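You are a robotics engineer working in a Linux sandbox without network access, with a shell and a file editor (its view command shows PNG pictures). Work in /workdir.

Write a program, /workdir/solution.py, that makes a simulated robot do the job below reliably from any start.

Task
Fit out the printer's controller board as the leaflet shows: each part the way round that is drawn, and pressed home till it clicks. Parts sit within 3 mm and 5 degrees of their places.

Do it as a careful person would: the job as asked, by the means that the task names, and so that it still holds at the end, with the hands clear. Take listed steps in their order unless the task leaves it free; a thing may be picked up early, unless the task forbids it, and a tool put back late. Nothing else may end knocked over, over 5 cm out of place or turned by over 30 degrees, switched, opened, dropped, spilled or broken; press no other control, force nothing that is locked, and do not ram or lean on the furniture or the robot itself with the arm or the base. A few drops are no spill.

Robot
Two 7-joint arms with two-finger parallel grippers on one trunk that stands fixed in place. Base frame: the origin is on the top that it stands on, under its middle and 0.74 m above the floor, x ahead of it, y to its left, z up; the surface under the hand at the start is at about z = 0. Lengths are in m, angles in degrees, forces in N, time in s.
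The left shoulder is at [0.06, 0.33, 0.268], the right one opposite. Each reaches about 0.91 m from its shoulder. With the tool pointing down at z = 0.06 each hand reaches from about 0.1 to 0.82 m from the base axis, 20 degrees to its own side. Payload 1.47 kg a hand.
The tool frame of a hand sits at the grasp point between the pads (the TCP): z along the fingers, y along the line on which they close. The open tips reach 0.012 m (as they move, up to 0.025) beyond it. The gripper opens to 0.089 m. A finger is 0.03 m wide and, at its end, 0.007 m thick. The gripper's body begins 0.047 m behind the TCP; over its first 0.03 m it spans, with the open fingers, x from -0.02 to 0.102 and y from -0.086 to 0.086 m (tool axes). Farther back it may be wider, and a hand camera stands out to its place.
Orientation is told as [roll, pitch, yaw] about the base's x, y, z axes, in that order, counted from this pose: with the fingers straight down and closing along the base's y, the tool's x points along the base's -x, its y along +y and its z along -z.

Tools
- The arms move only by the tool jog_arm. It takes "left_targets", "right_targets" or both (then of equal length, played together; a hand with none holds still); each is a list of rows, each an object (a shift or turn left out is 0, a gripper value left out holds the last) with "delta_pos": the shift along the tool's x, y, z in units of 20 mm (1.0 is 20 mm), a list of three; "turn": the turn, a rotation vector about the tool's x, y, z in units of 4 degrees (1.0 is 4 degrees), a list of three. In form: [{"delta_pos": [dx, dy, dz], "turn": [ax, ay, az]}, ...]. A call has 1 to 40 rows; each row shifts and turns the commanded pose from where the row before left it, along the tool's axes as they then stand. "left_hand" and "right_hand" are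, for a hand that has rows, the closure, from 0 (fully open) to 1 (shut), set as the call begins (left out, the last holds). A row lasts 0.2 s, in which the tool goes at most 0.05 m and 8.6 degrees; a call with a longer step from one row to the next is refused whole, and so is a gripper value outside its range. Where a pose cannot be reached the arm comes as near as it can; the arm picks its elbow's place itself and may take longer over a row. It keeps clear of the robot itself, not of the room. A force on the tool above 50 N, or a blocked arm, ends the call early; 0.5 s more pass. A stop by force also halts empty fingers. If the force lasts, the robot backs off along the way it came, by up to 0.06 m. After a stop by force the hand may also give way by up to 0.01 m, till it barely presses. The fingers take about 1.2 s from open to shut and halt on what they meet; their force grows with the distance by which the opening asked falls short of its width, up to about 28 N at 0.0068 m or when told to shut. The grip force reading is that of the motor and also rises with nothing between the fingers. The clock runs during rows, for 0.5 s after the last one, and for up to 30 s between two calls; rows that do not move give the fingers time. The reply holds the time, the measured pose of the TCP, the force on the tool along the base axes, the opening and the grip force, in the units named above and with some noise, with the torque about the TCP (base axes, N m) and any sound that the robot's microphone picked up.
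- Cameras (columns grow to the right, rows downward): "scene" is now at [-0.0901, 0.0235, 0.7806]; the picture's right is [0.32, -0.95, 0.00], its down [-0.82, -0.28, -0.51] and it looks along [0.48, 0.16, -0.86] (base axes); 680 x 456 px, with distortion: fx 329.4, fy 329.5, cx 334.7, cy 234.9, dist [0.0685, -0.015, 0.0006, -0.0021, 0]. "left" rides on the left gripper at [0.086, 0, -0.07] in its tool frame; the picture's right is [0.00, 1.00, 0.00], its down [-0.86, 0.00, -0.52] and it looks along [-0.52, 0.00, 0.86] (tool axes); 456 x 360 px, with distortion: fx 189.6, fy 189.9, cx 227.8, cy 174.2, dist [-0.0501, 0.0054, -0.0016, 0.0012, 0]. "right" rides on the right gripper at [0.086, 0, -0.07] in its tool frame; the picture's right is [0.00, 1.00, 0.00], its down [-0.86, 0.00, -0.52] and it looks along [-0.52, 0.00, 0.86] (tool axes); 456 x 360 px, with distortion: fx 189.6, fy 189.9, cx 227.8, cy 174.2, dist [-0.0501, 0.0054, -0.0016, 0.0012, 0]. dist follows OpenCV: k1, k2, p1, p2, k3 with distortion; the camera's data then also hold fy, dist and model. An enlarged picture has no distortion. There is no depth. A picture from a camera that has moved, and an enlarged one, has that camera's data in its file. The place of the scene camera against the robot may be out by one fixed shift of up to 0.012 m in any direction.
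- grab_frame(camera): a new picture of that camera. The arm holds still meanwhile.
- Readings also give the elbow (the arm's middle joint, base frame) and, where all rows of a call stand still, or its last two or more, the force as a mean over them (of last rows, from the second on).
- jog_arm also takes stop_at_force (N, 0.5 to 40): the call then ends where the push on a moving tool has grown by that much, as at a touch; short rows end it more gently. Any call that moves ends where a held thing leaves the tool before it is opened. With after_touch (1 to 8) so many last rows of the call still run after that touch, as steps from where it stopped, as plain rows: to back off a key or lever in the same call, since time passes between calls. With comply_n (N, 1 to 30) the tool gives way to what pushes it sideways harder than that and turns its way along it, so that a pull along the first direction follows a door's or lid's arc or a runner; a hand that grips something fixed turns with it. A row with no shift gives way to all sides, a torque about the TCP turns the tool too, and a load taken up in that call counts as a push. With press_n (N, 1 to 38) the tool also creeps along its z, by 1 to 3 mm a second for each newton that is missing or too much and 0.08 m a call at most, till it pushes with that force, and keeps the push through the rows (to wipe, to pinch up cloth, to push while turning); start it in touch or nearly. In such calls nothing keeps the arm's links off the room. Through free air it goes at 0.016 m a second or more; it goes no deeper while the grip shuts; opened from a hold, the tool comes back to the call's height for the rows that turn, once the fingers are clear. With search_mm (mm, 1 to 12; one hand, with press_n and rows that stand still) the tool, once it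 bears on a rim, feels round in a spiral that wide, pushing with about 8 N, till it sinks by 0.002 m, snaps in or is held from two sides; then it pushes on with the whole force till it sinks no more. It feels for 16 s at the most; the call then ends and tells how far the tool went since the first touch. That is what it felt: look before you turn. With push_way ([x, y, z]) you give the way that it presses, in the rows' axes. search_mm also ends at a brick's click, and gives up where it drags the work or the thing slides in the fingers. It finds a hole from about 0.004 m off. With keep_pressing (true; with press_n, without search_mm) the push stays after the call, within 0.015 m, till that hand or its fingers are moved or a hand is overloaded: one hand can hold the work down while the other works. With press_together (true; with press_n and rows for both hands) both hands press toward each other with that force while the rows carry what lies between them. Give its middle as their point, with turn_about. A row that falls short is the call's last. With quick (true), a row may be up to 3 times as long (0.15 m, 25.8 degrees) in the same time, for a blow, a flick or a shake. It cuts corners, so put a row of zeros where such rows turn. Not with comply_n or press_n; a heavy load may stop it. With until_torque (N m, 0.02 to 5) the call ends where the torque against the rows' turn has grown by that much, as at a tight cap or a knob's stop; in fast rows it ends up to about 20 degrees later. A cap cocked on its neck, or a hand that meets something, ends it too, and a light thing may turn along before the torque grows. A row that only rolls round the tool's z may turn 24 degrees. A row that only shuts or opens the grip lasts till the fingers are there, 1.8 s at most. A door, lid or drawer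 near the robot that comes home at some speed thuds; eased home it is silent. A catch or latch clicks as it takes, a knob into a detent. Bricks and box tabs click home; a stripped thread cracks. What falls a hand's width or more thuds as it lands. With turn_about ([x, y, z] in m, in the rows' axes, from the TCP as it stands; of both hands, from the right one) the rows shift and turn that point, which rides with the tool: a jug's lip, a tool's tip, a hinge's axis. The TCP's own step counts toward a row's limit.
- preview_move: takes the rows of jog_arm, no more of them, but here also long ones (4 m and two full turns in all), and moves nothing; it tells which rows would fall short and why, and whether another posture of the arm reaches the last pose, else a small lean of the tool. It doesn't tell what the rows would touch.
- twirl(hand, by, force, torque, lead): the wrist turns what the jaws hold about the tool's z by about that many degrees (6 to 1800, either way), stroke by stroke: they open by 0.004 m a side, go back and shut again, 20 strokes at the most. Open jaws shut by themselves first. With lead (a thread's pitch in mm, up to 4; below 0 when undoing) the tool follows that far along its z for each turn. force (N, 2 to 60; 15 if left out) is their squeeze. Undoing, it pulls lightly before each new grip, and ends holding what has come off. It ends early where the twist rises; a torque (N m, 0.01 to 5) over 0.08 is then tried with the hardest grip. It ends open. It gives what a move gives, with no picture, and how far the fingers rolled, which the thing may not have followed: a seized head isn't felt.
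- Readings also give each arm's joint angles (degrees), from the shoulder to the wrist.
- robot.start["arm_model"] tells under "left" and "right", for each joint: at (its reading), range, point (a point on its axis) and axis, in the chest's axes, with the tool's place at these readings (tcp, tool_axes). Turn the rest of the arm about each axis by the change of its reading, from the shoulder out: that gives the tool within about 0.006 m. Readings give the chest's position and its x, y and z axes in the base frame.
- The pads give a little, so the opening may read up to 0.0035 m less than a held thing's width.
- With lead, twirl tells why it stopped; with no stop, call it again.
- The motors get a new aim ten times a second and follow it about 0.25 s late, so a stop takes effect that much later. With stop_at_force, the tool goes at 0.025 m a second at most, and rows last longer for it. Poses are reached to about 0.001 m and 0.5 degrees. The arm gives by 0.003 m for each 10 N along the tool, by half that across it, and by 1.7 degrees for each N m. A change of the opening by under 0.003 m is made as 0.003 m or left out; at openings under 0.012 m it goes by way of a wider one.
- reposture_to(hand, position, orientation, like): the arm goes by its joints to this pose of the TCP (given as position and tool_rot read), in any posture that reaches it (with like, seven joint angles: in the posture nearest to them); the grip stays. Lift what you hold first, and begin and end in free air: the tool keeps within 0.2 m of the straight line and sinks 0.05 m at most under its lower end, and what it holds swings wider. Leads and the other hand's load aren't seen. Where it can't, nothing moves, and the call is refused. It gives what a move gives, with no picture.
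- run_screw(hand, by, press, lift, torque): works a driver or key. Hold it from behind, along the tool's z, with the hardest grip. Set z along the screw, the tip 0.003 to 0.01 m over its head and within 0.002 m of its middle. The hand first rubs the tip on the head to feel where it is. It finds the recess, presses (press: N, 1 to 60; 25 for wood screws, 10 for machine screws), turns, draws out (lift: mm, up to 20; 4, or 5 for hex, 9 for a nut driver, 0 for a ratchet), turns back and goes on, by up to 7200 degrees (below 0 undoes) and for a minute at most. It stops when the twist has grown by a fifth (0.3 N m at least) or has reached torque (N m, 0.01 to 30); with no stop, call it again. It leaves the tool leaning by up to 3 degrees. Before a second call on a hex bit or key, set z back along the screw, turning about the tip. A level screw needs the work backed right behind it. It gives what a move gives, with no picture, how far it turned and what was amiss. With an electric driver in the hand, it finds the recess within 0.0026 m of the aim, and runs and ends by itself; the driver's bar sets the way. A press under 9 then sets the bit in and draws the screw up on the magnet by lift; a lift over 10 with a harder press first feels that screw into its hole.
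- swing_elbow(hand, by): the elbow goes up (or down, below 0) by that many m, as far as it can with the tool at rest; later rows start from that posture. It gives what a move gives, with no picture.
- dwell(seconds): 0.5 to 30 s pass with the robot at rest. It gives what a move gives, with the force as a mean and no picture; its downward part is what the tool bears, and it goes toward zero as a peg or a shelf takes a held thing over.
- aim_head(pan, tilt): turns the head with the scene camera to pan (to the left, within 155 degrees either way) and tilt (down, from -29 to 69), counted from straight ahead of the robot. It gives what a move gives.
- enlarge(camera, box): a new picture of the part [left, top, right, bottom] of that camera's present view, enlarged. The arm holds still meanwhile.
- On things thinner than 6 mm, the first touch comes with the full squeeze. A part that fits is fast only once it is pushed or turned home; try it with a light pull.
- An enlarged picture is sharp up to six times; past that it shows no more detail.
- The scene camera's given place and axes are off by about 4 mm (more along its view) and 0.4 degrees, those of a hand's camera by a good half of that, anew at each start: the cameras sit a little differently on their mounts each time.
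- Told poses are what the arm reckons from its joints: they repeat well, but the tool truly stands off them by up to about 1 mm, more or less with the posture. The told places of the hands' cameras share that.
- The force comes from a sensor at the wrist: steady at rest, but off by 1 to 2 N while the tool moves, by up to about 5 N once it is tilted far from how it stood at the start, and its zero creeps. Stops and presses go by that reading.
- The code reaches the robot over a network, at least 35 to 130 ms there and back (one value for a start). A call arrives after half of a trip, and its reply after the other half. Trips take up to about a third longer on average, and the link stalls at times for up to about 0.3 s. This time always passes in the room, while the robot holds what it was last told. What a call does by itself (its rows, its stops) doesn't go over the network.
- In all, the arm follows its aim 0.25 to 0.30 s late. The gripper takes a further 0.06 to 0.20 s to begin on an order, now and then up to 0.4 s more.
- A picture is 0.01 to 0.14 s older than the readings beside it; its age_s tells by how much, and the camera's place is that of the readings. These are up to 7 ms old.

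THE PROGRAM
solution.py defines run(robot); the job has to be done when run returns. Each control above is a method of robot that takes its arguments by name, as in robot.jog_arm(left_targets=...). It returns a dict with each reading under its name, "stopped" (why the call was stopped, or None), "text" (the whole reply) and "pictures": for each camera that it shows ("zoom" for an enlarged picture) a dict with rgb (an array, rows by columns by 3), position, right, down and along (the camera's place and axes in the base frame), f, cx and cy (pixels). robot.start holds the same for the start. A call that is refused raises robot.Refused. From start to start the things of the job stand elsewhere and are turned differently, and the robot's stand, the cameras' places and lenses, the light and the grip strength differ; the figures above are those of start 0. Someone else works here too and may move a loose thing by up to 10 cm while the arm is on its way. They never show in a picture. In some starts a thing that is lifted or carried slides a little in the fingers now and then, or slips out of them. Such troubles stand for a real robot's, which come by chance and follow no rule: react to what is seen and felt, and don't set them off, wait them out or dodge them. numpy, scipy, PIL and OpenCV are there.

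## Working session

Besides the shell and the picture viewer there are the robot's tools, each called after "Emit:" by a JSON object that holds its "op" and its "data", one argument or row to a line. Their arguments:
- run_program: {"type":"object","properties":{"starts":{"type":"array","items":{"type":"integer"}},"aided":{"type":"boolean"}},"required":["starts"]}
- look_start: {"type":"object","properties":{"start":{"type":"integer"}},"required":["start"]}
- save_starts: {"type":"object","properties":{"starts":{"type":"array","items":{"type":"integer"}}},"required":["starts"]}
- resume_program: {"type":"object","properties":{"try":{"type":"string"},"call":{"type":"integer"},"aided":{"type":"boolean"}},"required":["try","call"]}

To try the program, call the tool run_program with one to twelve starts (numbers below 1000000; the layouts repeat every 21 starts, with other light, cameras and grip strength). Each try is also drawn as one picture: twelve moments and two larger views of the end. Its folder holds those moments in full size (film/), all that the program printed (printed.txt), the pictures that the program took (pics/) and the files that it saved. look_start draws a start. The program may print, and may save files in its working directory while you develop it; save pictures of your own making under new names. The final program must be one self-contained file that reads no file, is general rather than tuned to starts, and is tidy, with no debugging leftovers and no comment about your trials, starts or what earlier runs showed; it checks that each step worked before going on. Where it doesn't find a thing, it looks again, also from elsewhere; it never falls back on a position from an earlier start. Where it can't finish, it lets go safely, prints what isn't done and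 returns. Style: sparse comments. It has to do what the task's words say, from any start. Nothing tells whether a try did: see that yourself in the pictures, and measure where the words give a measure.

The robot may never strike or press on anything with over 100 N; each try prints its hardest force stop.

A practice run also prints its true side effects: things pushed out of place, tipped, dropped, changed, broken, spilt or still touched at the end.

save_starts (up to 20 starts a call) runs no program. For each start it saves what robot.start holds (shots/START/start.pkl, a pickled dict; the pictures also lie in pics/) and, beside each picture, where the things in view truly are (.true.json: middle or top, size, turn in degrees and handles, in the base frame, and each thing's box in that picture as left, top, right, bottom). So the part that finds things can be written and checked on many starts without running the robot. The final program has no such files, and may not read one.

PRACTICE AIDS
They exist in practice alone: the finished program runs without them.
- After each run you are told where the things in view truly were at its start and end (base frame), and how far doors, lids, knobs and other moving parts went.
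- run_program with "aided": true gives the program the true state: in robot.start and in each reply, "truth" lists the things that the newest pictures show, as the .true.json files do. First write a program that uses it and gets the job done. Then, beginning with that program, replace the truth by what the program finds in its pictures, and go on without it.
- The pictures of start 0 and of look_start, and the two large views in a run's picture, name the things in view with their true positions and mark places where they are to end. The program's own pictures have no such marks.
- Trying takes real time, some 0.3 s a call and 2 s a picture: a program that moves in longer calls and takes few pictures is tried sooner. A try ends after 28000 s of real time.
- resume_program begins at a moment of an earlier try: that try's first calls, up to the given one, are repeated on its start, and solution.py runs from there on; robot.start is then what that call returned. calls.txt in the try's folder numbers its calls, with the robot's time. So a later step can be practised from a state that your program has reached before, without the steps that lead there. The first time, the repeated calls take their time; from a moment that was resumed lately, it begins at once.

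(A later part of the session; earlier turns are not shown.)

```bash
cd /workdir && cat src/i_plan.py src/j_look.py
```

```text
# ---------------------------------------------------------------- planning

PAD, PLATE = 0.0145, 0.016
Grip = collections.namedtuple('Grip', 'held width cost')
Reach = collections.namedtuple('Reach', 'arm grip opening q')


def backed(T, by):
    return T @ pose(p=-by * Z)


def effort(arm, q):
    return strain(arm.hand, q) + norm(q - arm.q) / 250


def clasp(shape, R, tip, cost):
    """The grip with the tool's axes R and the middle of its tips near a point, both in the thing's frame; None if poor."""
    pts = (np.vstack([shape.edges[:, :3], shape.faces[:, :3]]) - tip) @ R
    pts = pts[(np.abs(pts[:, 0]) < PAD) & (np.abs(pts[:, 1]) < 0.04) & (pts[:, 2] < -0.6 * MM)]
    if len(pts) < 8:
        return None
    lo, hi = pts[:, 1].min(), pts[:, 1].max()
    sides = [pts[np.abs(pts[:, 1] - end) < 0.8 * MM][:, ::2] for end in (lo, hi)]
    patch = (np.min([side.max(0) for side in sides], 0) - np.max([side.min(0) for side in sides], 0)) / MM
    if hi - lo > 0.06 or patch.min() < 0.8 or patch.max() < 3:
        return None
    tool = pose(R, tip + R @ (0, (lo + hi) / 2, -tip_reach(hi - lo)))
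    return Grip(inv(tool), hi - lo, cost + 2 - np.prod(np.minimum(patch, 12)) ** 0.5 / 6)


def best_first(grips):
    return sorted(filter(None, grips), key=lambda grip: grip.cost)


@functools.lru_cache
def top_grips(kind):
    """Grips from above, with which a part can be fitted."""
    grips = []
    for top, yaw, aside in itertools.product(kind.tops, range(0, 360, 30 if kind is PILLAR else 90), (0, 0.007, -0.007)):
        R = rot(2, yaw) @ DOWN
        if not (kind is CARD and yaw % 180 or kind is BRIDGE and aside):
            grips.append(clasp(kind.shape, R, top * Z + aside * R[:, 0], abs(aside) * 120))
    return best_first(grips)


def table_grips(thing, low=False):
    """Grips for a thing as it lies; the low ones leave its top free for the other hand."""
    T, kind, grips = thing.T, thing.kind, []
    level = T[:3, np.argmin(np.abs(T[2, :3]))]
    height = apply(T, corners(kind.shape.lo, kind.shape.hi))[:, 2]
    floor = max(height.min(), 0) + np.clip(0.25 * np.ptp(height) - 0.001, 0.0003, 0.0025)
    yaws = np.degrees(np.arctan2(level[1], level[0])) + np.arange(0, 360, 30 if kind is PILLAR and upright(T) else 90)
    for yaw, tilt in itertools.product(yaws, (0,) if low else (0, 15, -15, 30, -30, 45, -45)):
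        R = rot(2, yaw) @ DOWN @ rot(1, tilt)
        own = T[:3, :3].T @ R
        if kind is CARD and upright(T) and abs(own[1, 1]) < 0.5 or low and (abs(own[2, 1]) > 0.2 or own[2, 2] < -0.2):
            continue
        for aside in (0,) if low else np.arange(-18, 19, 6) * MM:
            tip = thing.middle + aside * rot(2, yaw)[:, 0]
            if low:
                tip += T[:3, 2] * (kind.waist - PLATE * abs(own[2, 0]) - kind.shape.middle[2])
            if not low or own[2, 2] < 0.5:
                tip[2] = max(floor + PLATE * abs(R[2, 0]), height.max() - 0.02)
            grips.append(clasp(kind.shape, own, apply(inv(T), tip), abs(tilt) / 15 + abs(aside) * 40))
    return best_first(grips)


def upright(T):
    return T[2, 2] > 0.9


def approach(space, T, width, rise, table=True):
    """Poses along the tool's axis up from T, if the hand is clear at all of them."""
    path = np.array([backed(T, by) for by in np.linspace(0, rise, 5)])
    room = space.hand_room(path, width, table)
    return path[::2] if room[0] > 0 and room[1:].min() > 0.001 and room[-1] > 0.008 else None


def reach(arm, thing, grip, T=None):
    """How the arm comes at a thing on the table (or at T, where it will lie) for this grip; None if it can't."""
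    space, tool = arm.space(thing), (thing.T if T is None else T) @ inv(grip.held)
    if norm(tool[:3, 3] - SHOULDER[arm.hand]) > 0.98:
        return None
    for play in (0.012, 0.007, 0.004):
        path = approach(space, tool, grip.width + play + 0.002, 0.105, table=False)
        if path is not None:
            qs = space.stance(path, arm.q, grip.width)
            return None if qs is None else Reach(arm, grip._replace(cost=grip.cost + 1 - 80 * play), grip.width + play, qs[-1])
    return None


def seatings(arm, kind, seat, grip):
    """Yields the ways (pose of the part, posture over it) in which the arm can bring a part home in this grip."""
    space = arm.space()
    for T in arm.rig.board.T @ seat @ kind.alike:
        tool = T @ inv(grip.held)
        path = approach(space, tool, grip.width + 0.003, kind.travel + 0.07) if tool[2, 2] < -0.96 else None
        qs = None if path is None else space.stance(path, arm.q, grip.width)
        if qs is not None:
            yield T, qs[-1]


def open_spots(rig, spots, cost, *ignored):
    """The best few of these places on the table, by their cost and the room around them, with that room."""
    things = [thing for thing in rig.things if thing not in ignored and thing.base not in rig.arms]
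    room = Space('left', things, np.vstack([column_balls(hand) for hand in HANDS]), rig.area()).room
    room = np.min([room(np.c_[spots + z * Z, np.zeros(len(spots))][:, None], False) for z in (0.01, 0.1)], 0)
    chosen = []
    for i in np.argsort(cost - np.minimum(room, 0.085) + rig.rng.normal(0, 0.002 + 0.01 * rig.unrest, len(cost))):
        if len(chosen) < 12 and all(norm(spots[i] - p) > 0.05 for p, _ in chosen):
            chosen.append((spots[i], room[i]))
    return chosen


def meeting(giver, thing, grip, takes):
    """Yields where the other arm can take the part over, in one of the given grips: (giver's posture, Reach)."""
    taker, shape = giver.other, thing.shape
    giving = place(inv(grip.held), np.vstack([hand_balls(grip.width), hand_balls(grip.width + 0.008)]))
    takes = [take for take in takes if min(apart(place(backed(inv(take.held), by), hand_balls(take.width + 0.008)), giving)
                                           for by in (0, 0.02, 0.05)) > 0.3 * MM]
    if not takes:
        return
    spaces = giver.space(thing), taker.space(thing)
    body, inward = hand_balls(0.03)[:len(BODY)], -np.sign(SHOULDER[giver.hand][1])
    spots = grid(np.arange(0.3, 0.6, 0.03), np.arange(-0.15, 0.16, 0.03), [0])
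    for spot, room in open_spots(giver.rig, spots, 0.3 * norm(spots - 0.42 * X), thing)[:5]:
        for ahead, roll in itertools.product((-0.2, -0.7, 0.3), (0, 20, -20)):
            aims = unit(np.array([[ahead, inward, -1], [ahead, -inward, -1]])) @ rot(0, roll)
            R = Rotation.align_vectors(aims, [grip.held[2, :3], -Z])[0].as_matrix()
            T = pose(R, spot + (0.13 if room > 0.04 else 0.18) * Z - R @ shape.middle)
            path = approach(spaces[0], T @ inv(grip.held), grip.width + 0.008, 0.09)
            qs = None if path is None or spaces[0].hand_room(path[0], 0.04) < 0.025 else spaces[0].stance(path, giver.q, grip.width)
            if qs is None:
                continue
            space = taker.space(thing)
            space.balls = np.vstack([space.balls, arm_balls(giver.hand, qs[0]) + (0, 0, 0, 0.01), place(path[0], body)])
            for take in takes[:4]:
                way = approach(space, T @ inv(take.held), take.width + 0.008, 0.07)
                ts = None if way is None or spaces[1].hand_room(way[0], 0.04) < 0.025 else space.stance(way, taker.q, take.width)
                if ts is not None:
                    yield qs[0], Reach(taker, take, take.width + 0.008, ts[-1])


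class Plan:
    """The choices for bringing a part of one kind to one seat."""

    def __init__(self, rig, kind, seat):
        self.rig, self.kind, self.seat = rig, kind, seat
        self.takes = functools.lru_cache(self.takes)

    def takes(self, arm):
        """The grips in which this arm can fit the part."""
        return [grip for grip in top_grips(self.kind) if any(seatings(arm, self.kind, self.seat, grip))]

    def last_pick(self, thing, T):
        """The best pick of the thing at T from which it gets to the seat without being put down again."""
        if upright(T):
            options = [(arm, grip) for arm in self.rig.arms for grip in self.takes(arm)]
        else:
            grips = table_grips(Thing(self.kind, T), low=True)
            options = [(arm, grip) for grip in grips for arm in self.rig.arms if self.takes(arm.other)]
        for way in self.ranked(thing, options, T):
            if upright(T) or any(meeting(way.arm, thing, way.grip, self.takes(way.arm.other))):
                return way
        return None

    def ranked(self, thing, options, T, most=8):
        options = sorted(options, key=lambda option: option[1].cost)
        ways = itertools.islice(filter(None, (reach(arm, thing, grip, T) for arm, grip in options)), most)
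        return sorted(ways, key=lambda way: way.grip.cost + 0.6 * effort(way.arm, way.q) + self.rig.unrest * self.rig.rng.random())

    def lay_by(self, arm, thing, grip, T, onward=True):
        """Where to lay the thing, in the way it lies at T, so that it can go on to the seat: (pose, Reach); or None."""
        spots = self.rig.bare
        far = np.array([norm((spots - SHOULDER[hand])[:, :2]) for hand in HANDS])
        cost = 0.15 * norm(spots - 0.36 * X) + 0.5 * np.maximum(far.max(0) - 0.58, 0.28 - far.min(0)).clip(0)
        for spot in [spot for spot, room in open_spots(self.rig, spots, cost, thing) if room > 0.02 + thing.shape.radius]:
            for there in spun(shifted(T, (spot - apply(T, thing.shape.middle)) * (1, 1, 0)), thing.shape,
                              self.rig.rng.permutation(np.arange(0, 360, 45))):
                way = reach(arm, thing, grip, there)
                if way and (not onward or self.last_pick(thing, there)):
                    return there, way
        return None

    def pick(self, things):
        """Which of the things to take up, and how: for good if that can be done, else to lay it somewhere handier."""
        for thing in things:
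            way = self.last_pick(thing, thing.T)
            if way:
                return thing, way
        for thing in things:
            options = [(arm, grip) for grip in table_grips(thing) for arm in self.rig.arms]
            for way in self.ranked(thing, options, thing.T)[:3]:
                if self.lay_by(way.arm, thing, way.grip, thing.T):
                    return thing, way
        raise Trouble(f'there is no way to take up a {self.kind.name}')


# ---------------------------------------------------------------- close looks

def follow_up(rig, pic, thing, radius):
    """Finds a thing again near where it was; returns whether it is there."""
    kind, before = thing.kind, thing.middle
    rest = min(kind.rests, key=lambda rest: norm(rest[2, :3] - thing.T[2, :3]))
    level = thing.T[2, 3] - rest[2, 3]
    at = before * (1, 1, 0) + level * (level > 0.02) * Z
    mark, T, seen = locate(pic.of(thing), kind, at, radius, [rest] + [r for r in kind.usual if r is not rest], 2 if kind.large else 4)
    note('again', kind.name, mark, seen, diff(thing.T, T), v=2)  #D
    if mark < 0.55 * max(seen, 0.5):
        keep('gone ' + kind.name, pic, T0=thing.T)  #D
        return False
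    thing.T = min(T @ kind.alike, key=lambda T: angle(T, thing.T))
    if thing.vague and norm(thing.middle - before) < 0.03:
        skew = rig.skew
        rig.skews.append(skew + (thing.middle - before) * (1, 1, 0))
        for other in rig.things:
            if other.vague and not other.base and other is not thing:
                other.T = shifted(other.T, rig.skew - skew)
    thing.vague = False
    pic.blockers.update({other: (other.shape, other.T) for other in rig.things if other in pic.blockers})
    return True


def look_around(arm, thing):
    """Brings the places of a thing on the table and of its neighbours up to date; returns the picture."""
    rig, thing = arm.rig, thing.base or thing
    pic = arm.look(thing.middle, max(0.08, thing.shape.radius + 0.04))
    if not follow_up(rig, pic, thing, 0.03):
        raise rig.lose(thing, 'is not where it was')
    for other in rig.things:
        near = norm(other.middle - thing.middle) < 0.05 + other.shape.radius + thing.shape.radius
        if near and other.vague and not other.base and other.kind is not LEAFLET and rate(pic.of(other), other.shape, other.T)[1] > 0.4:
            follow_up(rig, pic, other, 0.02)
    return pic


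def shake_in(pic, thing, by):
    """Shifts a thing across the view, by up to so many mm, to where it best matches the picture."""
    view = pic.of(thing).window(thing.middle, thing.shape.radius + by * MM, 0.4 * thing.shape.step)
    return slide(view, thing.shape, thing.T, disc_of_shifts(by * MM, 0.7 * MM) @ pic.T[:3, :3].T)[1]


def sharpen(pics, thing, spread, slack=1.2):
    """Fits a thing's pose closely to the pictures; returns the share of its edges that were found."""
    views = [(pic.of(thing).window(thing.middle, thing.shape.radius + 0.006, 0.14 * MM), thing.shape) for pic in pics]
    T = fit(views, thing.T, spread, slack * MM)[0]
    T, found = fit(views, T, spread, 0.5 * MM, thing.T)
    note('fit', thing.kind.name, found, diff(pose(p=thing.middle), pose(T[:3, :3] @ thing.T[:3, :3].T, apply(T, thing.shape.middle))), v=2)  #D
    show('fit ' + thing.kind.name, [(pics[-1].of(thing), thing.shape, T)], pics[-1].ground(pics[-1].size / 2.0, thing.middle[2]) if thing.kind.large else None, min(thing.shape.radius * 1.3, pics[-1].size[1] / 2 * pics[-1].pixel(thing.middle)))  #D
    thing.T = T
    return found


def check_load(arm, pic=None):
    """Measures how the load sits in the fingers; returns whether it has slid or turned in them."""
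    thing, R, before = arm.load, arm.T[:3, :3], arm.load.T
    shape = thing.shape
    pic = pic or arm.look(thing.middle, shape.radius + 0.008)
    keep('held ' + thing.kind.name, pic, tool=arm.T, held=thing.own, q=arm.q)  #D
    view = pic.of(thing).window(thing.middle, shape.radius + 0.012, 0.3 * shape.step)
    pivot = arm.T @ pose(p=0.018 * Z)
    guesses = pivot @ pose(rot(1, np.arange(-40, 41, 8.0))) @ inv(pivot) @ before
    shifts = grid(np.arange(-3, 3.1) * MM, [0], np.arange(-4, 11) * MM) @ R.T
    slid = max((refine(view, shape, T, doubt((1, 0.4, 3), (1, 10, 1), R)) for T in shortlist(view, shape, guesses, shifts, 2)),
               key=lambda t: t[0])
    stayed = refine(view, shape, before, doubt((0.6, 0.4, 0.6), (1, 1.5, 1), R))
    note('held', thing.kind.name, 'stayed', stayed[0], stayed[2], 'slid', slid[0], diff(arm.T @ pose(p=apply(thing.own, shape.middle)), pose(slid[1][:3, :3] @ thing.own[:3, :3].T, apply(slid[1], shape.middle))), v=2)  #D
    if slid[0] > stayed[0] + 0.15:
        thing.T = slid[1]
    sharpen([pic], thing, doubt((0.6, 0.4, 0.5), (1.5, 3, 1.5), R))
    return gap(thing.T, before) > 1.5 * MM or angle(thing.T, before) > 4


def read_card(rig, card):
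    """Looks at one face of the card in its holder, to tell on which side the label is."""
    arm = vantage(rig, card.middle, 0.2, heading(card.T) + np.array([90, 65, 115, -90, -65, -115]))
    if not arm:
        raise Trouble('the card can not be looked at')
    look_around(arm, card)
    pic = arm.look(card.middle, 0.035)
    keep('card', pic, T0=card.T)  #D
    view = pic.window(card.middle, 0.03, 0.4 * MM)
    sides = [refine(view, card.shape, slide(view, card.shape, T, disc_of_shifts(0.005, MM))[1], doubt((2, 1, 0.5), (3, 1, 1), T[:3, :3]))
             for T in spun(card.base.T @ CARD_SLOT, card.shape, (0, 180))]
    mark, card.T, _ = max(sides, key=lambda side: side[0])
    note('card', [round(s[0], 2) for s in sides], diff(card.base.T @ CARD_SLOT, card.T))  #D
    show('card', [(pic, card.shape, card.T)])  #D
    if mark < 0.3:
        raise rig.lose(card, 'is not in its holder')
    card.vague = False


def find_board(arm, near):
    """Brings the board's pose up to date from over the given point; returns the picture."""
    rig = arm.rig
    for reach, radius in ((0.11, 0.025), (0.4, 0.13)):
        pic = arm.look(near, reach)
        keep('board', pic, T0=rig.board.T)  #D
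        if follow_up(rig, pic, rig.board, radius):
            sharpen([pic], rig.board, doubt((3, 3, 1), (0.3, 0.3, 2)))
            return pic
    raise Trouble('the board is not where it was')
```

```bash
cd /workdir && cat src/k_skills.py src/l_main.py; cat x5.py
```

```text
# ---------------------------------------------------------------- handling

def depth(thing, grip):
    """How far a thing reaches in between the fingers."""
    inmost = apply(grip.held, corners(thing.shape.lo, thing.shape.hi))[:, 2].min()
    return min(tip_reach(grip.width) - inmost, 0.03)


def lowest(T, width):
    tips = place(T, hand_balls(width))
    return (tips[:, 2] - tips[:, 3]).min()


def shut(arm, thing, grip):
    """Closes the fingers on a thing and makes sure that they have it."""
    arm.grip(0)
    note('shut', arm.hand, thing.kind.name, arm.width * 1000, 'for', grip.width * 1000, 'F', arm.reading('grip_force'), arm.force, diff(thing.T @ inv(grip.held), arm.T))  #D
    if not -min(0.004, grip.width / 2) < arm.width - grip.width < 0.002:
        raise Trouble(f'the fingers did not close on the {thing.kind.name}')
    thing.rebase(arm)
    thing.own[1, 3] += (apply(grip.held, thing.shape.middle) - apply(thing.own, thing.shape.middle))[1]
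    arm.holds_at, thing.misses = arm.width, 0


def pick(way, thing, first):
    """Takes a thing from the table; the hand is over it, and first is a picture from there."""
    arm, grip = way.arm, way.grip
    over = backed(thing.T @ inv(grip.held), 0.105)
    if gap(arm.T, over) > 0.008:
        arm.go(over, tolerance=4, still=0)
    arm.go(backed(thing.T @ inv(grip.held), depth(thing, grip) + 0.008), width=way.opening)
    pic = arm.look(thing.middle, thing.shape.radius + 0.008)
    keep('pick ' + thing.kind.name, pic, tool=arm.T, T0=thing.T, first=bare(first))  #D
    if sharpen([first, pic], thing, doubt((3, 3, 0.5), (0.7, 0.7, 5))) < 0.3:
        raise Trouble(f'the {thing.kind.name} is not where it was')
    target = thing.T @ inv(grip.held)
    spare = lowest(target, grip.width)
    if arm.move(backed(target, 0.002 * (spare < 0.0015)), step=0.004, stop_at_force=5):
        raise Trouble('the fingers met something')
    if spare < 0.0015 and arm.move(shifted(target, -0.003 * Z), step=0.0008, stop_at_force=3):
        table = lowest(arm.T, arm.width)
        note('touch', diff(target, arm.T), spare * 1000, table * 1000, arm.force, v=2)  #D
        if table > 0.0025:
            raise Trouble('the fingers met something')
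        target, thing.T = shifted(target, table * Z), shifted(thing.T, table * Z)
    if gap(arm.T, target) > 0.6 * MM:
        arm.go(target, tolerance=0.6)
    shut(arm, thing, grip)
    arm.go(shifted(arm.T, 0.1 * Z), tolerance=5, step=0.02)
    check_load(arm)


def fetch(rig, plan):
    """Has a close look at a loose part, and takes it up if the plan for it still holds."""
    kind = plan.kind
    if missing(rig, kind):
        search(rig, kind)
    loose = [thing for thing in rig.all(kind) if thing.base is not rig.board]
    if kind is CARD and loose[0].base and loose[0].vague:
        read_card(rig, loose[0])
    thing, way = plan.pick(sorted(loose, key=lambda thing: (thing.misses, thing.vague, norm(thing.middle - rig.board.middle))))
    note('way', kind.name, thing.middle * 1000, way.arm.hand, 'open', way.opening * 1000, way.grip.width * 1000, 'tilt', np.degrees(np.arccos(-(thing.T @ inv(way.grip.held))[2, 2].clip(-1, 1))))  #D
    arm = way.arm
    arm.travel(way.q)
    first = look_around(arm, thing)
    over = backed(thing.T @ inv(way.grip.held), 0.105)
    way = reach(arm, thing, way.grip)
    if way and gap(arm.T, over) < 0.04 and angle(arm.T, over) < 20 and np.abs(way.q - arm.q).max() < 45:
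        thing.misses += 1
        pick(way, thing, first)


def hand_over(giver, q, way):
    """Passes the part to the other hand, which takes it by its top."""
    thing, taker, grip = giver.load, way.arm, way.grip
    giver.travel(q)
    if check_load(giver):
        return
    taker.travel(way.q)
    thing.misses += 1
    first = taker.look(thing.middle, thing.shape.radius + 0.012)
    keep('meet ' + thing.kind.name, first, tool=taker.T, T0=thing.T)  #D
    seen = Thing(thing.kind, shake_in(first, thing, 6))
    spread = doubt((1.5, 1.5, 1.5), (1.5, 1.5, 1.5))
    sharpen([first.of(thing)], seen, spread)
    taker.go(backed(seen.T @ inv(grip.held), depth(seen, grip) + 0.007), width=way.opening)
    pic = taker.look(seen.middle, seen.shape.radius + 0.008)
    keep('take ' + thing.kind.name, pic, tool=taker.T, T0=seen.T)  #D
    if sharpen([first.of(thing), pic.of(thing)], seen, spread) < 0.3:
        raise Trouble(f'the {thing.kind.name} is not where the other hand should have it')
    note('meet', diff(thing.T, seen.T), v=2)  #D
    target = seen.T @ inv(grip.held)
    if taker.move(target, step=0.003, stop_at_force=4):
        raise Trouble('the hands met')
    if gap(taker.T, target) > 0.6 * MM:
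        taker.go(target, tolerance=0.6)
    thing.T = seen.T
    shut(taker, thing, grip)
    giver.grip(giver.width + 0.008)
    giver.back_off(0.09)
    check_load(taker)


def put_down(arm, plan, onward=True):
    """Lays the load on a free place on the table."""
    thing, kind = arm.load, arm.load.kind
    rests = [rest @ alike for rest in (*kind.rests, np.eye(4)) for alike in kind.alike]
    rest = min(rests, key=lambda rest: (rest @ inv(thing.own))[2, 2])
    found = onward and plan.lay_by(arm, thing, arm.hold, rest) or plan.lay_by(arm, thing, arm.hold, rest, False)
    if not found:
        raise Trouble(f'there is no place to lay the {kind.name} down')
    there, way = found
    note('lay', kind.name, there[:3, 3] * 1000)  #D
    arm.travel(way.q)
    check_load(arm)
    arm.go(shifted(there, 0.008 * Z) @ inv(thing.own))
    arm.move(shifted(there, -0.004 * Z) @ inv(thing.own), step=0.001, stop_at_force=3)
    thing.rebase(None)
    thing.misses = 0
    arm.grip(way.opening)
    arm.back_off(0.1)


# ---------------------------------------------------------------- fitting

def push(arm, forces, zero, sink):
    """Pushes straight down, harder step by step, till a click is heard or the tool has sunk so far; then eases off."""
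    clicks, floor = arm.rig.clicks, arm.T[2, 3] - sink
    for force in forces:
        z = arm.T[2, 3]  #D
        stopped = arm.bear(force, zero)
        note('push', force, arm.force - zero, (arm.T[2, 3] - floor - sink) * 1000, arm.rig.clicks - clicks, v=2)  #D
        if stopped or arm.rig.clicks > clicks or arm.T[2, 3] < floor:
            break
    for _ in range(2):
        if norm(arm.force - zero) > 4:
            arm.bear(0, zero)


def press_home(arm, thing, zero):
    """Presses on a part that stands in its seat with the finger tips, till it clicks or is felt to be home."""
    kind, clicks = thing.kind, arm.rig.clicks
    width, top = {PILLAR: (0.0085, 0.036), BRIDGE: (0, 0.0075)}.get(kind, (0, kind.shape.hi[2]))
    turns = thing.T @ pose(rot(2, np.arange(0, 360, 5 if kind is PILLAR else 90)) @ DOWN, (top + tip_reach(width)) * Z)
    home = turns[angle(turns, arm.T).argmin()]
    for attempt in range(3):
        arm.go(backed(home, 0.014 if kind is PILLAR else 0.009), width=None if attempt == 0 else width)
        if attempt == 0:
            arm.grip(width)
        touched = arm.move(backed(home, -0.004), step=0.0012, stop_at_force=4)
        proud = arm.T[2, 3] - home[2, 3]
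        note('proud', kind.name, proud * 1000, bool(touched), diff(home, arm.T))  #D
        if not touched or proud > 0.005:
            return False
        push(arm, (16, 24, 31, 37, 42, 46, 49), zero, 0.0045)
        note('pressed', kind.name, (arm.T[2, 3] - home[2, 3]) * 1000, arm.rig.clicks - clicks)  #D
        if arm.rig.clicks > clicks or arm.T[2, 3] - home[2, 3] < 0.0012:
            return True
    return False


def insert(arm, T, q):
    """Sets the load into its seat, which is at T, and presses it home."""
    rig, thing = arm.rig, arm.load
    board, kind, clicks = rig.board, thing.kind, rig.clicks
    seat = inv(board.T) @ T

    def over(height):
        return shifted(board.T @ seat, height * Z) @ inv(thing.own)

    def entered():
        return (thing.T[:3, 3] - apply(board.T, seat[:3, 3]))[2] < kind.travel - 0.002

    arm.travel(q)
    slid = check_load(arm)
    wide = find_board(arm, T[:3, 3])
    if slid or gap(arm.T, over(kind.travel + 0.07)) > 0.025 or angle(arm.T, over(0)) > 10:
        return
    thing.misses += 1
    arm.go(over(kind.travel + 0.007), still=2)
    zero = arm.force
    close = arm.look(apply(board.T @ seat, (kind.travel + 0.01) * Z), kind.shape.radius + 0.018)
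    keep('seat ' + kind.name, close, T0=board.T, tool=arm.T, held=thing.own, seat=seat)  #D
    if check_load(arm, close):
        return arm.back_off(0.063)
    close.blockers[thing] = thing.shape, thing.T
    sharpen([wide, close], board, doubt((1, 1, 1), (0.15, 0.15, 0.5)))
    sharpen([close], board, doubt((1, 1, 0.2), (0.05, 0.05, 0.15)))
    arm.go(over(kind.travel + 0.002), tolerance=0.35)
    note('aim', diff(over(kind.travel + 0.002), arm.T), v=2)  #D
    heights = np.arange(kind.travel + 0.001, -0.002, -0.001)
    heights = heights[(heights > kind.travel - 0.004) | (heights < 0.005) | (np.arange(len(heights)) % 4 == 0)]
    arm.jog([over(height) for height in heights], stop_at_force=5)
    note('touch', kind.name, arm.hand, diff(over(0), arm.T), 'travel', kind.travel * 1000, arm.force - zero, rig.clicks - clicks)  #D
    if not entered():
        arm.jog(still=3, press_n=10, search_mm=3)
        note('searched', diff(over(0), arm.T), arm.force - zero, rig.clicks - clicks)  #D
        if not entered():
            raise Trouble(f'the {kind.name} does not go in')
    if rig.clicks == clicks:
        push(arm, (10, 17), zero, thing.T[2, 3] - (board.T @ seat)[2, 3] + 0.0015)
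    note('in', kind.name, arm.hand, diff(over(0), arm.T), rig.clicks - clicks)  #D
    if not entered():
        raise Trouble(f'the {kind.name} does not go in')
    inmost = depth(thing, arm.hold)
    thing.base, thing.own = board, seat
    try:
        arm.grip(arm.width + 0.005)
        if rig.clicks == clicks:
            arm.back_off(inmost + 0.006)
            if not press_home(arm, thing, zero):
                raise Trouble(f'the {kind.name} does not click home')
    except Trouble:
        thing.rebase(None)
        raise
    finally:
        arm.back_off(0.08)
    show('fitted', [(arm.look(thing.middle, kind.shape.radius + 0.01).of(thing), thing.shape, thing.T)])  #D
    note('FITTED', kind.name, [(t['name'], t['centre'], t['yaw'], t['tilt']) for t in _D['truth'] if norm(np.array(t['centre']) - thing.middle) < 0.012], thing.middle * 1000, heading(thing.T))  #D


# ---------------------------------------------------------------- the job

def get_ready(rig):
    """Lifts the hands, calibrates their cameras and finds the things."""
    rows = {f'{arm.hand}_targets': [{'delta_pos': [0, 0, (arm.T[2, 3] - 0.4) / 0.08]}] * 4 for arm in rig.arms}
    rig.call('jog_arm', **rows)
    for arm in rig.arms:
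        arm.calibrate()
    for view in ((10, 56), (30, 50), (-15, 50)):
        if missing(rig, BOARD) or missing(rig, LEAFLET):
            survey(rig, *view)
    if missing(rig, BOARD):
        raise Trouble('the board is not to be seen')


def withdraw(rig):
    """Takes the hands out of close quarters after something went wrong."""
    for arm in sorted(rig.arms, key=lambda arm: bool(arm.load)):
        try:
            if not arm.load and arm.width > MM and arm.reading('grip_force') > 5:
                arm.grip(arm.width + 0.008)
            hand, mate = (place(one.T, one.balls()) for one in (arm, arm.other))
            room = min(apart(hand, mate), arm.space().room(hand) - 0.02)
            if room < 0.02 or room < 0.08 and arm.space().hand_room(backed(arm.T, 0.08), arm.width) > room + 0.02:
                arm.back_off(0.08)
        except Trouble as trouble:
            note('while withdrawing', trouble)  #D
            continue


def advance(rig, plan):
    """Takes the next step toward having a part on the plan's seat."""
    arm = next((arm for arm in rig.arms if arm.load), None)
    if not arm:
        return fetch(rig, plan)
    if arm.load.misses < 3:
        ways = list(seatings(arm, plan.kind, plan.seat, arm.hold))
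        if ways:
            return insert(arm, *min(ways, key=lambda way: effort(arm, way[1]) + rig.unrest * rig.rng.random()))
        ways = list(itertools.islice(meeting(arm, arm.load, arm.hold, plan.takes(arm.other)), 10))
        if ways:
            return hand_over(arm, *min(ways, key=lambda way: effort(arm, way[0]) + effort(arm.other, way[1].q) + 2 * way[1].grip.cost))
    return put_down(arm, plan)


def fitted(rig, kind):
    return sum(thing.base is rig.board for thing in rig.all(kind)) if rig.all(BOARD) else 0


def fill(rig, kind, seat):
    """Gets one more part of this kind home, on that seat."""
    count, rig.unrest = fitted(rig, kind), 0.0
    note('==', kind.name, count, 'real', int(time.time() - _D['t0']))  #D
    for _ in range(30):
        try:
            advance(rig, Plan(rig, kind, seat))
        except Trouble as trouble:
            note('TROUBLE', trouble)  #D
            rig.unrest += 0.5
            withdraw(rig)
            if rig.unrest > 5:
                raise trouble
        if fitted(rig, kind) > count:
            return
    raise Trouble(f'no {kind.name} could be fitted')


def finish(rig):
    """Lays down whatever is still held, and takes the hands away."""
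    for arm in sorted(rig.arms, key=lambda arm: not arm.load):
        for _ in range(3):
            try:
                if arm.load:
                    put_down(arm, Plan(rig, arm.load.kind, None), onward=False)
                arm.park()
                break
            except Trouble:
                withdraw(rig)


def run(robot):
    rig = Rig(robot)
    try:
        get_ready(rig)
        for kind in STEPS:
            for seat in kind.seats:
                fill(rig, kind, seat)
    except Trouble as trouble:
        print(f'Stopped: {trouble}.')
    finish(rig)
    left = [f'{kind.count - fitted(rig, kind)} {kind.name}' for kind in STEPS if fitted(rig, kind) < kind.count]
    print(f'Not fitted: {", ".join(left)}.' if left else 'All parts are fitted.')


TODO = {(0.27, 0.36): [(DRIVER, 0), (FUSE, 0), (RADIO, 0)], (0.34, 0.27): [(RADIO, 0), (CARD, 0), (NARROW, 0)],
        (0.41, 0.21): [(PILLAR, 0), (PILLAR, 1), (BRIDGE, 0)], (0.41, 0.22): [(PILLAR, 0), (PILLAR, 1), (BRIDGE, 0)],
        (0.28, 0.25): [(WIDE, 0), (RELAY, 0), (PILLAR, 1)], (0.36, 0.24): [(CARD, 0), (DRIVER, 2), (DRIVER, 3)], (0.37, 0.24): [(CARD, 0), (DRIVER, 2), (DRIVER, 3)],
        (0.34, 0.2): [(NARROW, 1), (RELAY, 0), (FUSE, 1)], (0.35, 0.2): [(NARROW, 1), (RELAY, 0), (FUSE, 1)]}


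def run(robot):
    import traceback
    rig = Rig(robot)
    lay = tuple(np.round([x for x in robot.start['truth'] if 'board' in x['name']][0]['centre'][:2], 2))
    try:
        get_ready(rig)
        note('missing', [(k.name, missing(rig, k)) for k in STEPS + [BOARD, HOLDER, LEAFLET] if missing(rig, k)], len(rig.unseen))
        for kind, i in TODO.get(lay, [(DRIVER, 0), (FUSE, 0)]):
            try: fill(rig, kind, kind.seats[i])
            except Trouble as e:
                note('GIVEUP', e); finish(rig)
    except Exception:
        note('CRASH', traceback.format_exc())
    note('END real', int(time.time() - _D['t0']))
```

```bash
cd /workdir && for s in 0 3 4 5 7 8; do echo S$s; grep -E "==|END" runs/019_start$s/log.txt; done; cat lg.py; cat fake.py | head -120
```

```text
S0
18s c21 == driver 0 real 118
112s c59 == fuse 0 real 311
743s c776 == radio 0 real 1647
784s c798 END real 1729
S3
18s c21 == radio 0 real 143
475s c457 == card 0 real 1154
521s c490 == narrow terminal 0 real 1253
585s c529 END real 1400
S4
18s c21 == pillar 0 real 140
96s c58 == pillar 1 real 304
564s c360 == fan bridge 0 real 1619
663s c431 END real 1865
S5
18s c21 == wide terminal 0 real 121
137s c71 == relay 0 real 362
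231s c139 == pillar 0 real 580
405s c259 END real 1002
S7
17s c21 == card 0 real 137
90s c53 == driver 0 real 286
178s c112 == driver 1 real 520
242s c155 END real 685
S8
16s c21 == narrow terminal 0 real 132
111s c69 == relay 0 real 325
435s c448 == fuse 0 real 1089
468s c455 END real 1141
import sys,re
run=sys.argv[1]; a=int(sys.argv[2]) if len(sys.argv)>2 else 0; b=int(sys.argv[3]) if len(sys.argv)>3 else 10**9; v=int(sys.argv[4]) if len(sys.argv)>4 else 0
import glob
out=[];last=None
for l in open(glob.glob(f'runs/{run}*/log.txt')[0] if '/' not in run else run):
    m=re.match(r'\s*(\. )?(\d+)s c(\d+) (.*)',l)
    if not m: out.append(l.rstrip()); continue
    sub,t,c,txt=m.groups(); c=int(c)
    if not a<=c<=b: continue
    w=txt.split()[0]
    if w in('rep','find','sweep','mount') and v<3: continue
    if v<2 and w=='!' and ('changed by as much' in txt): continue
    if v<2 and w=='!' and 'heard' in txt: txt='HEARD '+txt.split("'heard': ")[1]
    if v<1 and sub and w in('fit','held','again','aim','meet','push','!','touch'): continue
    txt=txt.replace('np.float64','').replace('-0.0 ','0 ').replace(' 0.0 ',' 0 ')
    out.append(f'c{c} {txt[:150]}')
print('\n'.join(out))
import os,sys
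s=int(sys.argv[1]); os.environ['LOG']=f'tmp/fake{s}.log'; open(os.environ['LOG'],'w')
from dv import *
import core,traceback
rig=world(s); rig.unseen=np.zeros((0,3))
for t in rig.all(CARD): t.rebase(rig.all(HOLDER)[0]); t.vague=True
class R:
    class Refused(Exception): pass
    start=rig.robot.start; t=0
    def out(self,**k): return dict(stopped=None,t=self.t,**k)
    def jog_arm(self,**k):
        for a in rig.arms:
            rows=k.get(a.hand+'_targets')
            if not rows: continue
            assert 1<=len(rows)<=40,len(rows)
            T=a.T; path=[]; w=a.width; stop=None
            for r in rows:
                d=np.array(r.get('delta_pos',[0,0,0]))*.02; v=np.array(r.get('turn',[0,0,0]))*4
                assert norm(d)<=.05 and norm(v)<=8.6,(d,v)
                T=T@pose(Rotation.from_rotvec(v,degrees=True).as_matrix(),d); path.append(T)
            qs=follow(a.hand,a.q,path)
            if qs is None: note('FOLLOW FAILS'); qs=[a.q]
            setq(a,qs[-1]); c=k.get(a.hand+'_hand')
            if c is not None: w=OPEN*(1-c) if c<1 else core._D.pop('expect',0.0)
            rig.read[a.hand+'_width']=w; self.t+=.6+.2*len(rows)+(.6 if c==1 else 0)
        return self.out()
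    def reposture_to(self,hand,position,orientation,like):
        a=rig.arms[HANDS.index(hand)]; w=a.width; self.t+=.85+np.abs(a.q-like).max()/45
        setq(a,np.array(like)); rig.read[hand+'_width']=w; return self.out()
    def enlarge(self,camera,box):
        self.t+=.1; return self.out(pictures=dict(zoom=dict(rig.lenses[camera])))
    def aim_head(self,**k): return self.out()
rig.robot=R()
sh=core.shut
def shut(arm,thing,grip): core._D['expect']=grip.width; sh(arm,thing,grip)
def push(arm,*a): arm.rig.clicks+=1
def fu(rig,pic,thing,radius): thing.vague=False; return True
def rc(rig,card):
    arm=vantage(rig,card.middle,0.2,heading(card.T)+np.array([90,65,115,-90,-65,-115])); assert arm; card.vague=False
core.shut,core.push,core.follow_up,core.read_card=shut,push,fu,rc
core.sharpen=lambda *a,**k:1.0; core.check_load=lambda *a:False; core.shake_in=lambda p,t,b:t.T; core.keep=core.show=lambda *a,**k:None; core.bare=lambda p:0
out=[]
for kind in STEPS:
    for seat in kind.seats:
        t0,c0=time.process_time(),rig.robot.t
        try: fill(rig,kind,seat); ok=''
        except Trouble as e: ok='!'+str(e); finish(rig)
        out.append(f'{kind.name[:4]} {rig.robot.t-c0:.0f}/{time.process_time()-t0:.0f}{ok}')
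finish(rig)
L=open(os.environ['LOG']).read()
print(s,' '.join(out),'T',int(rig.robot.t),'lay',L.count(' lay '),'trouble',L.count('TROUBLE'),'follow',L.count('FOLLOW'))
```

```bash
cd /workdir && python lg.py 019_start7 0 400 2 | cut -c1-200 | head -150
```

```text
c21 missing [] 52
c21 == card 0 real 137
c25 again holder 1.21 1.00 [-5.0 -0.3 0.3 -0.6 -0.3 0.6]
c25 again pillar 1.00 1.00 [1.9 -0.6 0.5 -0.1 0.6 -0.7]
c25 again radio 1.17 1.00 [-0.2 -0.8 -0.8 -0.1 0.1 1.5]
c26 card [(0.91), (0.06)] [0.1 -0.9 -0.2 0.2 -0.2 -0.0]
c26 way card [229.4 -13.8 20.3] left open 14.12 2.12 tilt 0.83
c28 again holder 1.09 1.00 [-0.5 -0.3 1.2 -0.2 0.4 -0.2]
c28 again narrow terminal 1.77 1.00 [-0.2 -0.1 0.6 0.1 -1.5 0.3]
c30 fit card 0.86 [0.1 0.2 0 -0.9 -1.2 -0.6]
c35 shut left card 2.10 for 2.12 F [24.0] [0.2 -0.2 -0.2] [-0.1 0.5 -0.6 0.2 -0.2 0.2]
c37 held card stayed 0.32 0.70 slid 0.31 [-3.3 -0.3 6.8 -1.1 -7.6 0.7]
c37 fit card 0.98 [-0.2 0.1 0 -0.8 -0.9 -0.6]
c39 held card stayed 0.30 0.70 slid 0.30 [-1.5 -0.1 0.3 -0.1 7.4 -0.1]
c39 fit card 0.98 [0 0 0.0 0.1 0 -0.1]
c40 again board 1.43 0.81 [0.6 -1.4 3.7 -0.3 0.8 0.2]
c40 fit board 0.74 [-0.1 -0.2 -0.4 -0.1 -0.2 0.0]
c42 held card stayed 0.24 0.70 slid 0.26 [-3.1 -0.1 5.2 0 -1.0 0.2]
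c42 fit card 0.94 [0.0 0.1 0 0.1 -0.1 -0.0]
c42 fit board 0.68 [0 -0.3 -0.5 0.1 -0.1 -0.0]
c42 fit board 0.54 [0.0 -0.2 -0.1 0 0.0 -0.1]
c45 aim [0.5 -0.2 0.1 0.1 -0.2 0.3]
c46 ! jog_arm stopped in row 6 (left hand): the force on the tool changed by as much as was asked; the commanded pose now li {}
c46 touch card left [0.8 0.6 -9.8 0.1 -0.2 -0.3] travel 10.00 [0.2 0.1 0.5] 0
c47 ! jog_arm stopped in row 3 (left hand): it sank and bears again, or is held from two sides; the commanded pose is now th {}
c47 searched [1.8 -0.2 -2.8 -0.2 0 -0.1] [0.3 0.3 0.8] 0
c48 push 10 [-0.6 -0.6 9.5] -0.20 0
c49 ! jog_arm None {'heard': 'snap'}
c49 push 17 [4.5 0.8 9.1] -4.10 1
c50 in card left [1.8 -0.3 1.3 -0.1 -0.1 -0.2] 1
c53 FITTED card [('memory card', [0.409, 0.291, 0.058], -135.0, 2)] [408.2 290.4 60.5] -135.32
c53 == driver 0 real 286
c53 way driver [395.9 114.6 7.3] left open 32.33 20.33 tilt 0.00
c55 again driver 2.04 1.00 [-0.2 1.2 -1.0 2.3 0.1 0.1]
c57 fit driver 0.96 [-0.1 0.1 -0.1 -0.1 0.3 0.0]
c60 shut left driver 20.30 for 20.33 F [27.6] [0.1 -0.3 -0.2] [0 0 -0.4 -0.1 -0.1 0.2]
c62 held driver stayed 2.14 0.98 slid 2.05 [-0.3 0.1 0.6 0 -0.3 0.0]
c62 fit driver 0.98 [0 -0.1 -0.4 -0.1 0.2 -0.1]
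c65 held driver stayed 1.92 0.98 slid -0.00 [-1.4 -0.1 -12.4 -0.4 -26.0 -0.1]
c65 fit driver 0.99 [0 0.1 0 0 -0.1 -0.0]
c67 fit driver 0.97 [0.1 0.4 0.5 0.4 -0.4 0.4]
c69 fit driver 0.95 [-0.4 0 -1.2 -0.1 -0.2 -0.1]
c69 meet [0.7 0.1 -1.2 -0.3 -0.2 0.6]
c71 shut right driver 13.30 for 13.00 F [28.1] [0.0 0.6 0.1] [0.1 0 0.5 0.1 0 0.3]
c74 held driver stayed 1.35 0.77 slid 1.36 [-2.3 0.1 3.6 -0.4 2.2 0.1]
c74 fit driver 0.94 [-0.1 0.2 -0.1 -0.2 -1.0 -0.2]
c78 held driver stayed 1.01 0.72 slid 1.13 [-2.0 0.2 2.8 0.3 1.4 -0.1]
c78 fit driver 0.93 [0 -0.1 0 0.1 -0.1 -0.1]
c79 again board 1.56 0.83 [0.3 -0.8 -1.0 -0.8 -1.0 -0.1]
c79 fit board 0.63 [-0.1 -0.1 -0.1 0.2 0.2 -0.0]
c81 held driver stayed 1.00 0.71 slid 1.10 [-2.0 0.2 2.7 0.2 1.0 -0.2]
c81 fit driver 0.87 [0.0 0 0 0.5 -0.5 0.1]
c81 fit board 0.61 [0 0.1 -0.2 0 0 -0.0]
c81 fit board 0.60 [-0.1 0.1 0 0.0 0 -0.0]
c84 aim [0.0 -0.5 -0.3 0.3 0 0.1]
c85 ! jog_arm stopped in row 10 (right hand): the force on the tool changed by as much as was asked; the commanded pose now  {}
c85 touch driver right [-0.1 0 -2.7 0 -0.5 0.0] travel 6.00 [0.7 0.5 0.9] 0
c86 push 10 [0.5 -0.2 10.3] -0.10 0
c87 push 17 [-0.1 0.2 18.6] -0.20 0
c88 in driver right [-0.9 0 -4.9 -0.1 -0.2 -0.1] 0
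c88 TROUBLE the driver does not go in
c91 held driver stayed 1.11 0.70 slid 1.06 [-1.6 0.2 2.6 0.4 7.1 0.1]
c91 fit driver 0.90 [0 0 -0.1 -0.5 0.7 0.0]
c92 again board 1.57 0.82 [-0.4 -0.1 0.8 0.2 -0.2 0.2]
c92 fit board 0.63 [-0.1 -0.1 0 0.2 0 -0.1]
c94 held driver stayed 0.93 0.70 slid 1.07 [-2.2 0.1 2.8 0.2 0.7 -0.2]
c94 fit driver 0.89 [0.1 0 0 0.5 -0.4 0.4]
c94 fit board 0.66 [0.2 -0.2 0.6 0 -0.1 -0.0]
c94 fit board 0.74 [0.3 0.1 -0.1 0 0 -0.0]
c97 aim [0.9 0 -0.2 0 0.2 -0.3]
c98 ! jog_arm stopped in row 7 (right hand): the force on the tool changed by as much as was asked; the commanded pose now l {}
c98 touch driver right [-0.1 0.4 -5.1 0.3 -0.1 0.2] travel 6.00 [0.0 -0.3 -0.2] 0
c99 ! jog_arm stopped in row 3 (right hand): it sank and bears again, or is held from two sides; the commanded pose is now t {}
c99 searched [1.9 -1.4 -1.4 -1.6 -2.1 -0.8] [-0.4 0.3 1.8] 0
c100 push 10 [0.3 0 10.5] -0.20 0
c101 push 17 [-0.2 -0.6 17.9] -0.40 0
c102 in driver right [1.5 -1.4 -1.9 -1.6 -1.7 -0.8] 0
c107 ! jog_arm stopped in row 8 (right hand): the force on the tool changed by as much as was asked; the commanded pose now l {}
c107 proud driver 2.62 True [-0.4 0.2 -2.6 0.1 0 -0.2]
c108 push 16 [0.5 0 17.2] -0.50 0
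c109 ! jog_arm None {'heard': 'snap'}
c109 push 24 [1.2 1.0 23.3] -1.50 1
c110 pressed driver 3.32 1
c112 FITTED driver [('motor driver', [0.39, 0.216, 0.056], -136.0, 0)] [390.5 216.7 54.6] -135.33
c112 == driver 1 real 520
c112 way driver [336.4 396.2 7.6] left open 32.33 20.33 tilt 0.00
c117 again driver 2.04 1.00 [-0.8 0.7 -2.0 0.2 0.3 0.3]
c117 again driver 2.22 1.00 [-0.1 -2.2 -1.1 0.3 -0.3 0.2]
c117 again pillar 0.89 1.00 [2.2 1.4 0.3 -0.5 0.3 -4.9]
c119 fit driver 0.97 [0.0 0 0 -0.1 0.1 0.1]
c124 shut left driver 20.30 for 20.33 F [28.2] [0.3 -0.1 -0.1] [0.6 -0.2 1.2 -0.3 -0.1 0.2]
c126 held driver stayed 2.05 0.98 slid 2.06 [-0.9 0.1 1.2 0.1 0 0.2]
c126 fit driver 0.98 [0.1 -0.1 -0.4 0 0.1 -0.1]
c129 held driver stayed 1.86 0.97 slid 0.01 [-0.8 -0.1 -12.8 -0.6 -28.4 -0.2]
c129 fit driver 0.97 [0 0 0 0 -0.1 0.0]
c131 fit driver 0.92 [-0.5 0 0 -0.9 -0.2 -0.0]
c133 fit driver 0.91 [-0.3 0.1 -1.2 0.1 -0.1 0.1]
c133 meet [0.4 -0.2 -2.0 -0.3 0.8 0.1]
c135 shut right driver 12.90 for 13.00 F [28.2] [-0.7 0 0.3] [-0.3 -0.3 -0.3 -0.1 0 0.1]
c138 held driver stayed 1.31 0.72 slid 1.31 [-2.6 0.2 2.7 0.4 3.6 -0.2]
c138 fit driver 0.97 [0.1 -0.6 0 1.2 0.9 0.2]
c142 held driver stayed 1.15 0.72 slid 1.15 [-2.0 0 2.8 -0.5 5.7 0.1]
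c142 fit driver 0.85 [0.1 0 0.1 -2.1 1.8 -0.4]
c143 again board 1.47 0.81 [0.9 -0.5 -0.6 0.2 -0.1 0.1]
c143 fit board 0.65 [-0.2 -0.1 0 0.2 0 -0.0]
c145 held driver stayed 1.07 0.72 slid 0.75 [0.3 -0.1 2.7 -0.4 4.7 0.1]
c145 fit driver 0.84 [0.1 0.1 -0.1 0.1 0.5 0.0]
c145 fit board 0.61 [0.2 0 0.4 -0.3 0.1 0.1]
c145 fit board 0.68 [0.5 -0.4 0 0 0 0.1]
c148 aim [0.4 0.3 -0.5 0.2 0.5 -0.1]
c149 touch driver right [-0.2 0.3 -1.2 0.2 -0.2 -0.1] travel 6.00 [-0.3 -1.6 3.9] 0
c150 push 10 [-0.1 -1.4 11.0] -0.50 0
c151 ! jog_arm None {'heard': 'snap'}
c151 push 17 [0.4 1.9 16.4] -1.20 1
c152 in driver right [-0.4 0.2 0.1 0.2 0 0.1] 1
c155 FITTED driver [('motor driver', [0.37, 0.196, 0.056], -135.0, 0)] [370.2 196.6 54.7] -135.09
c155 END real 685
```

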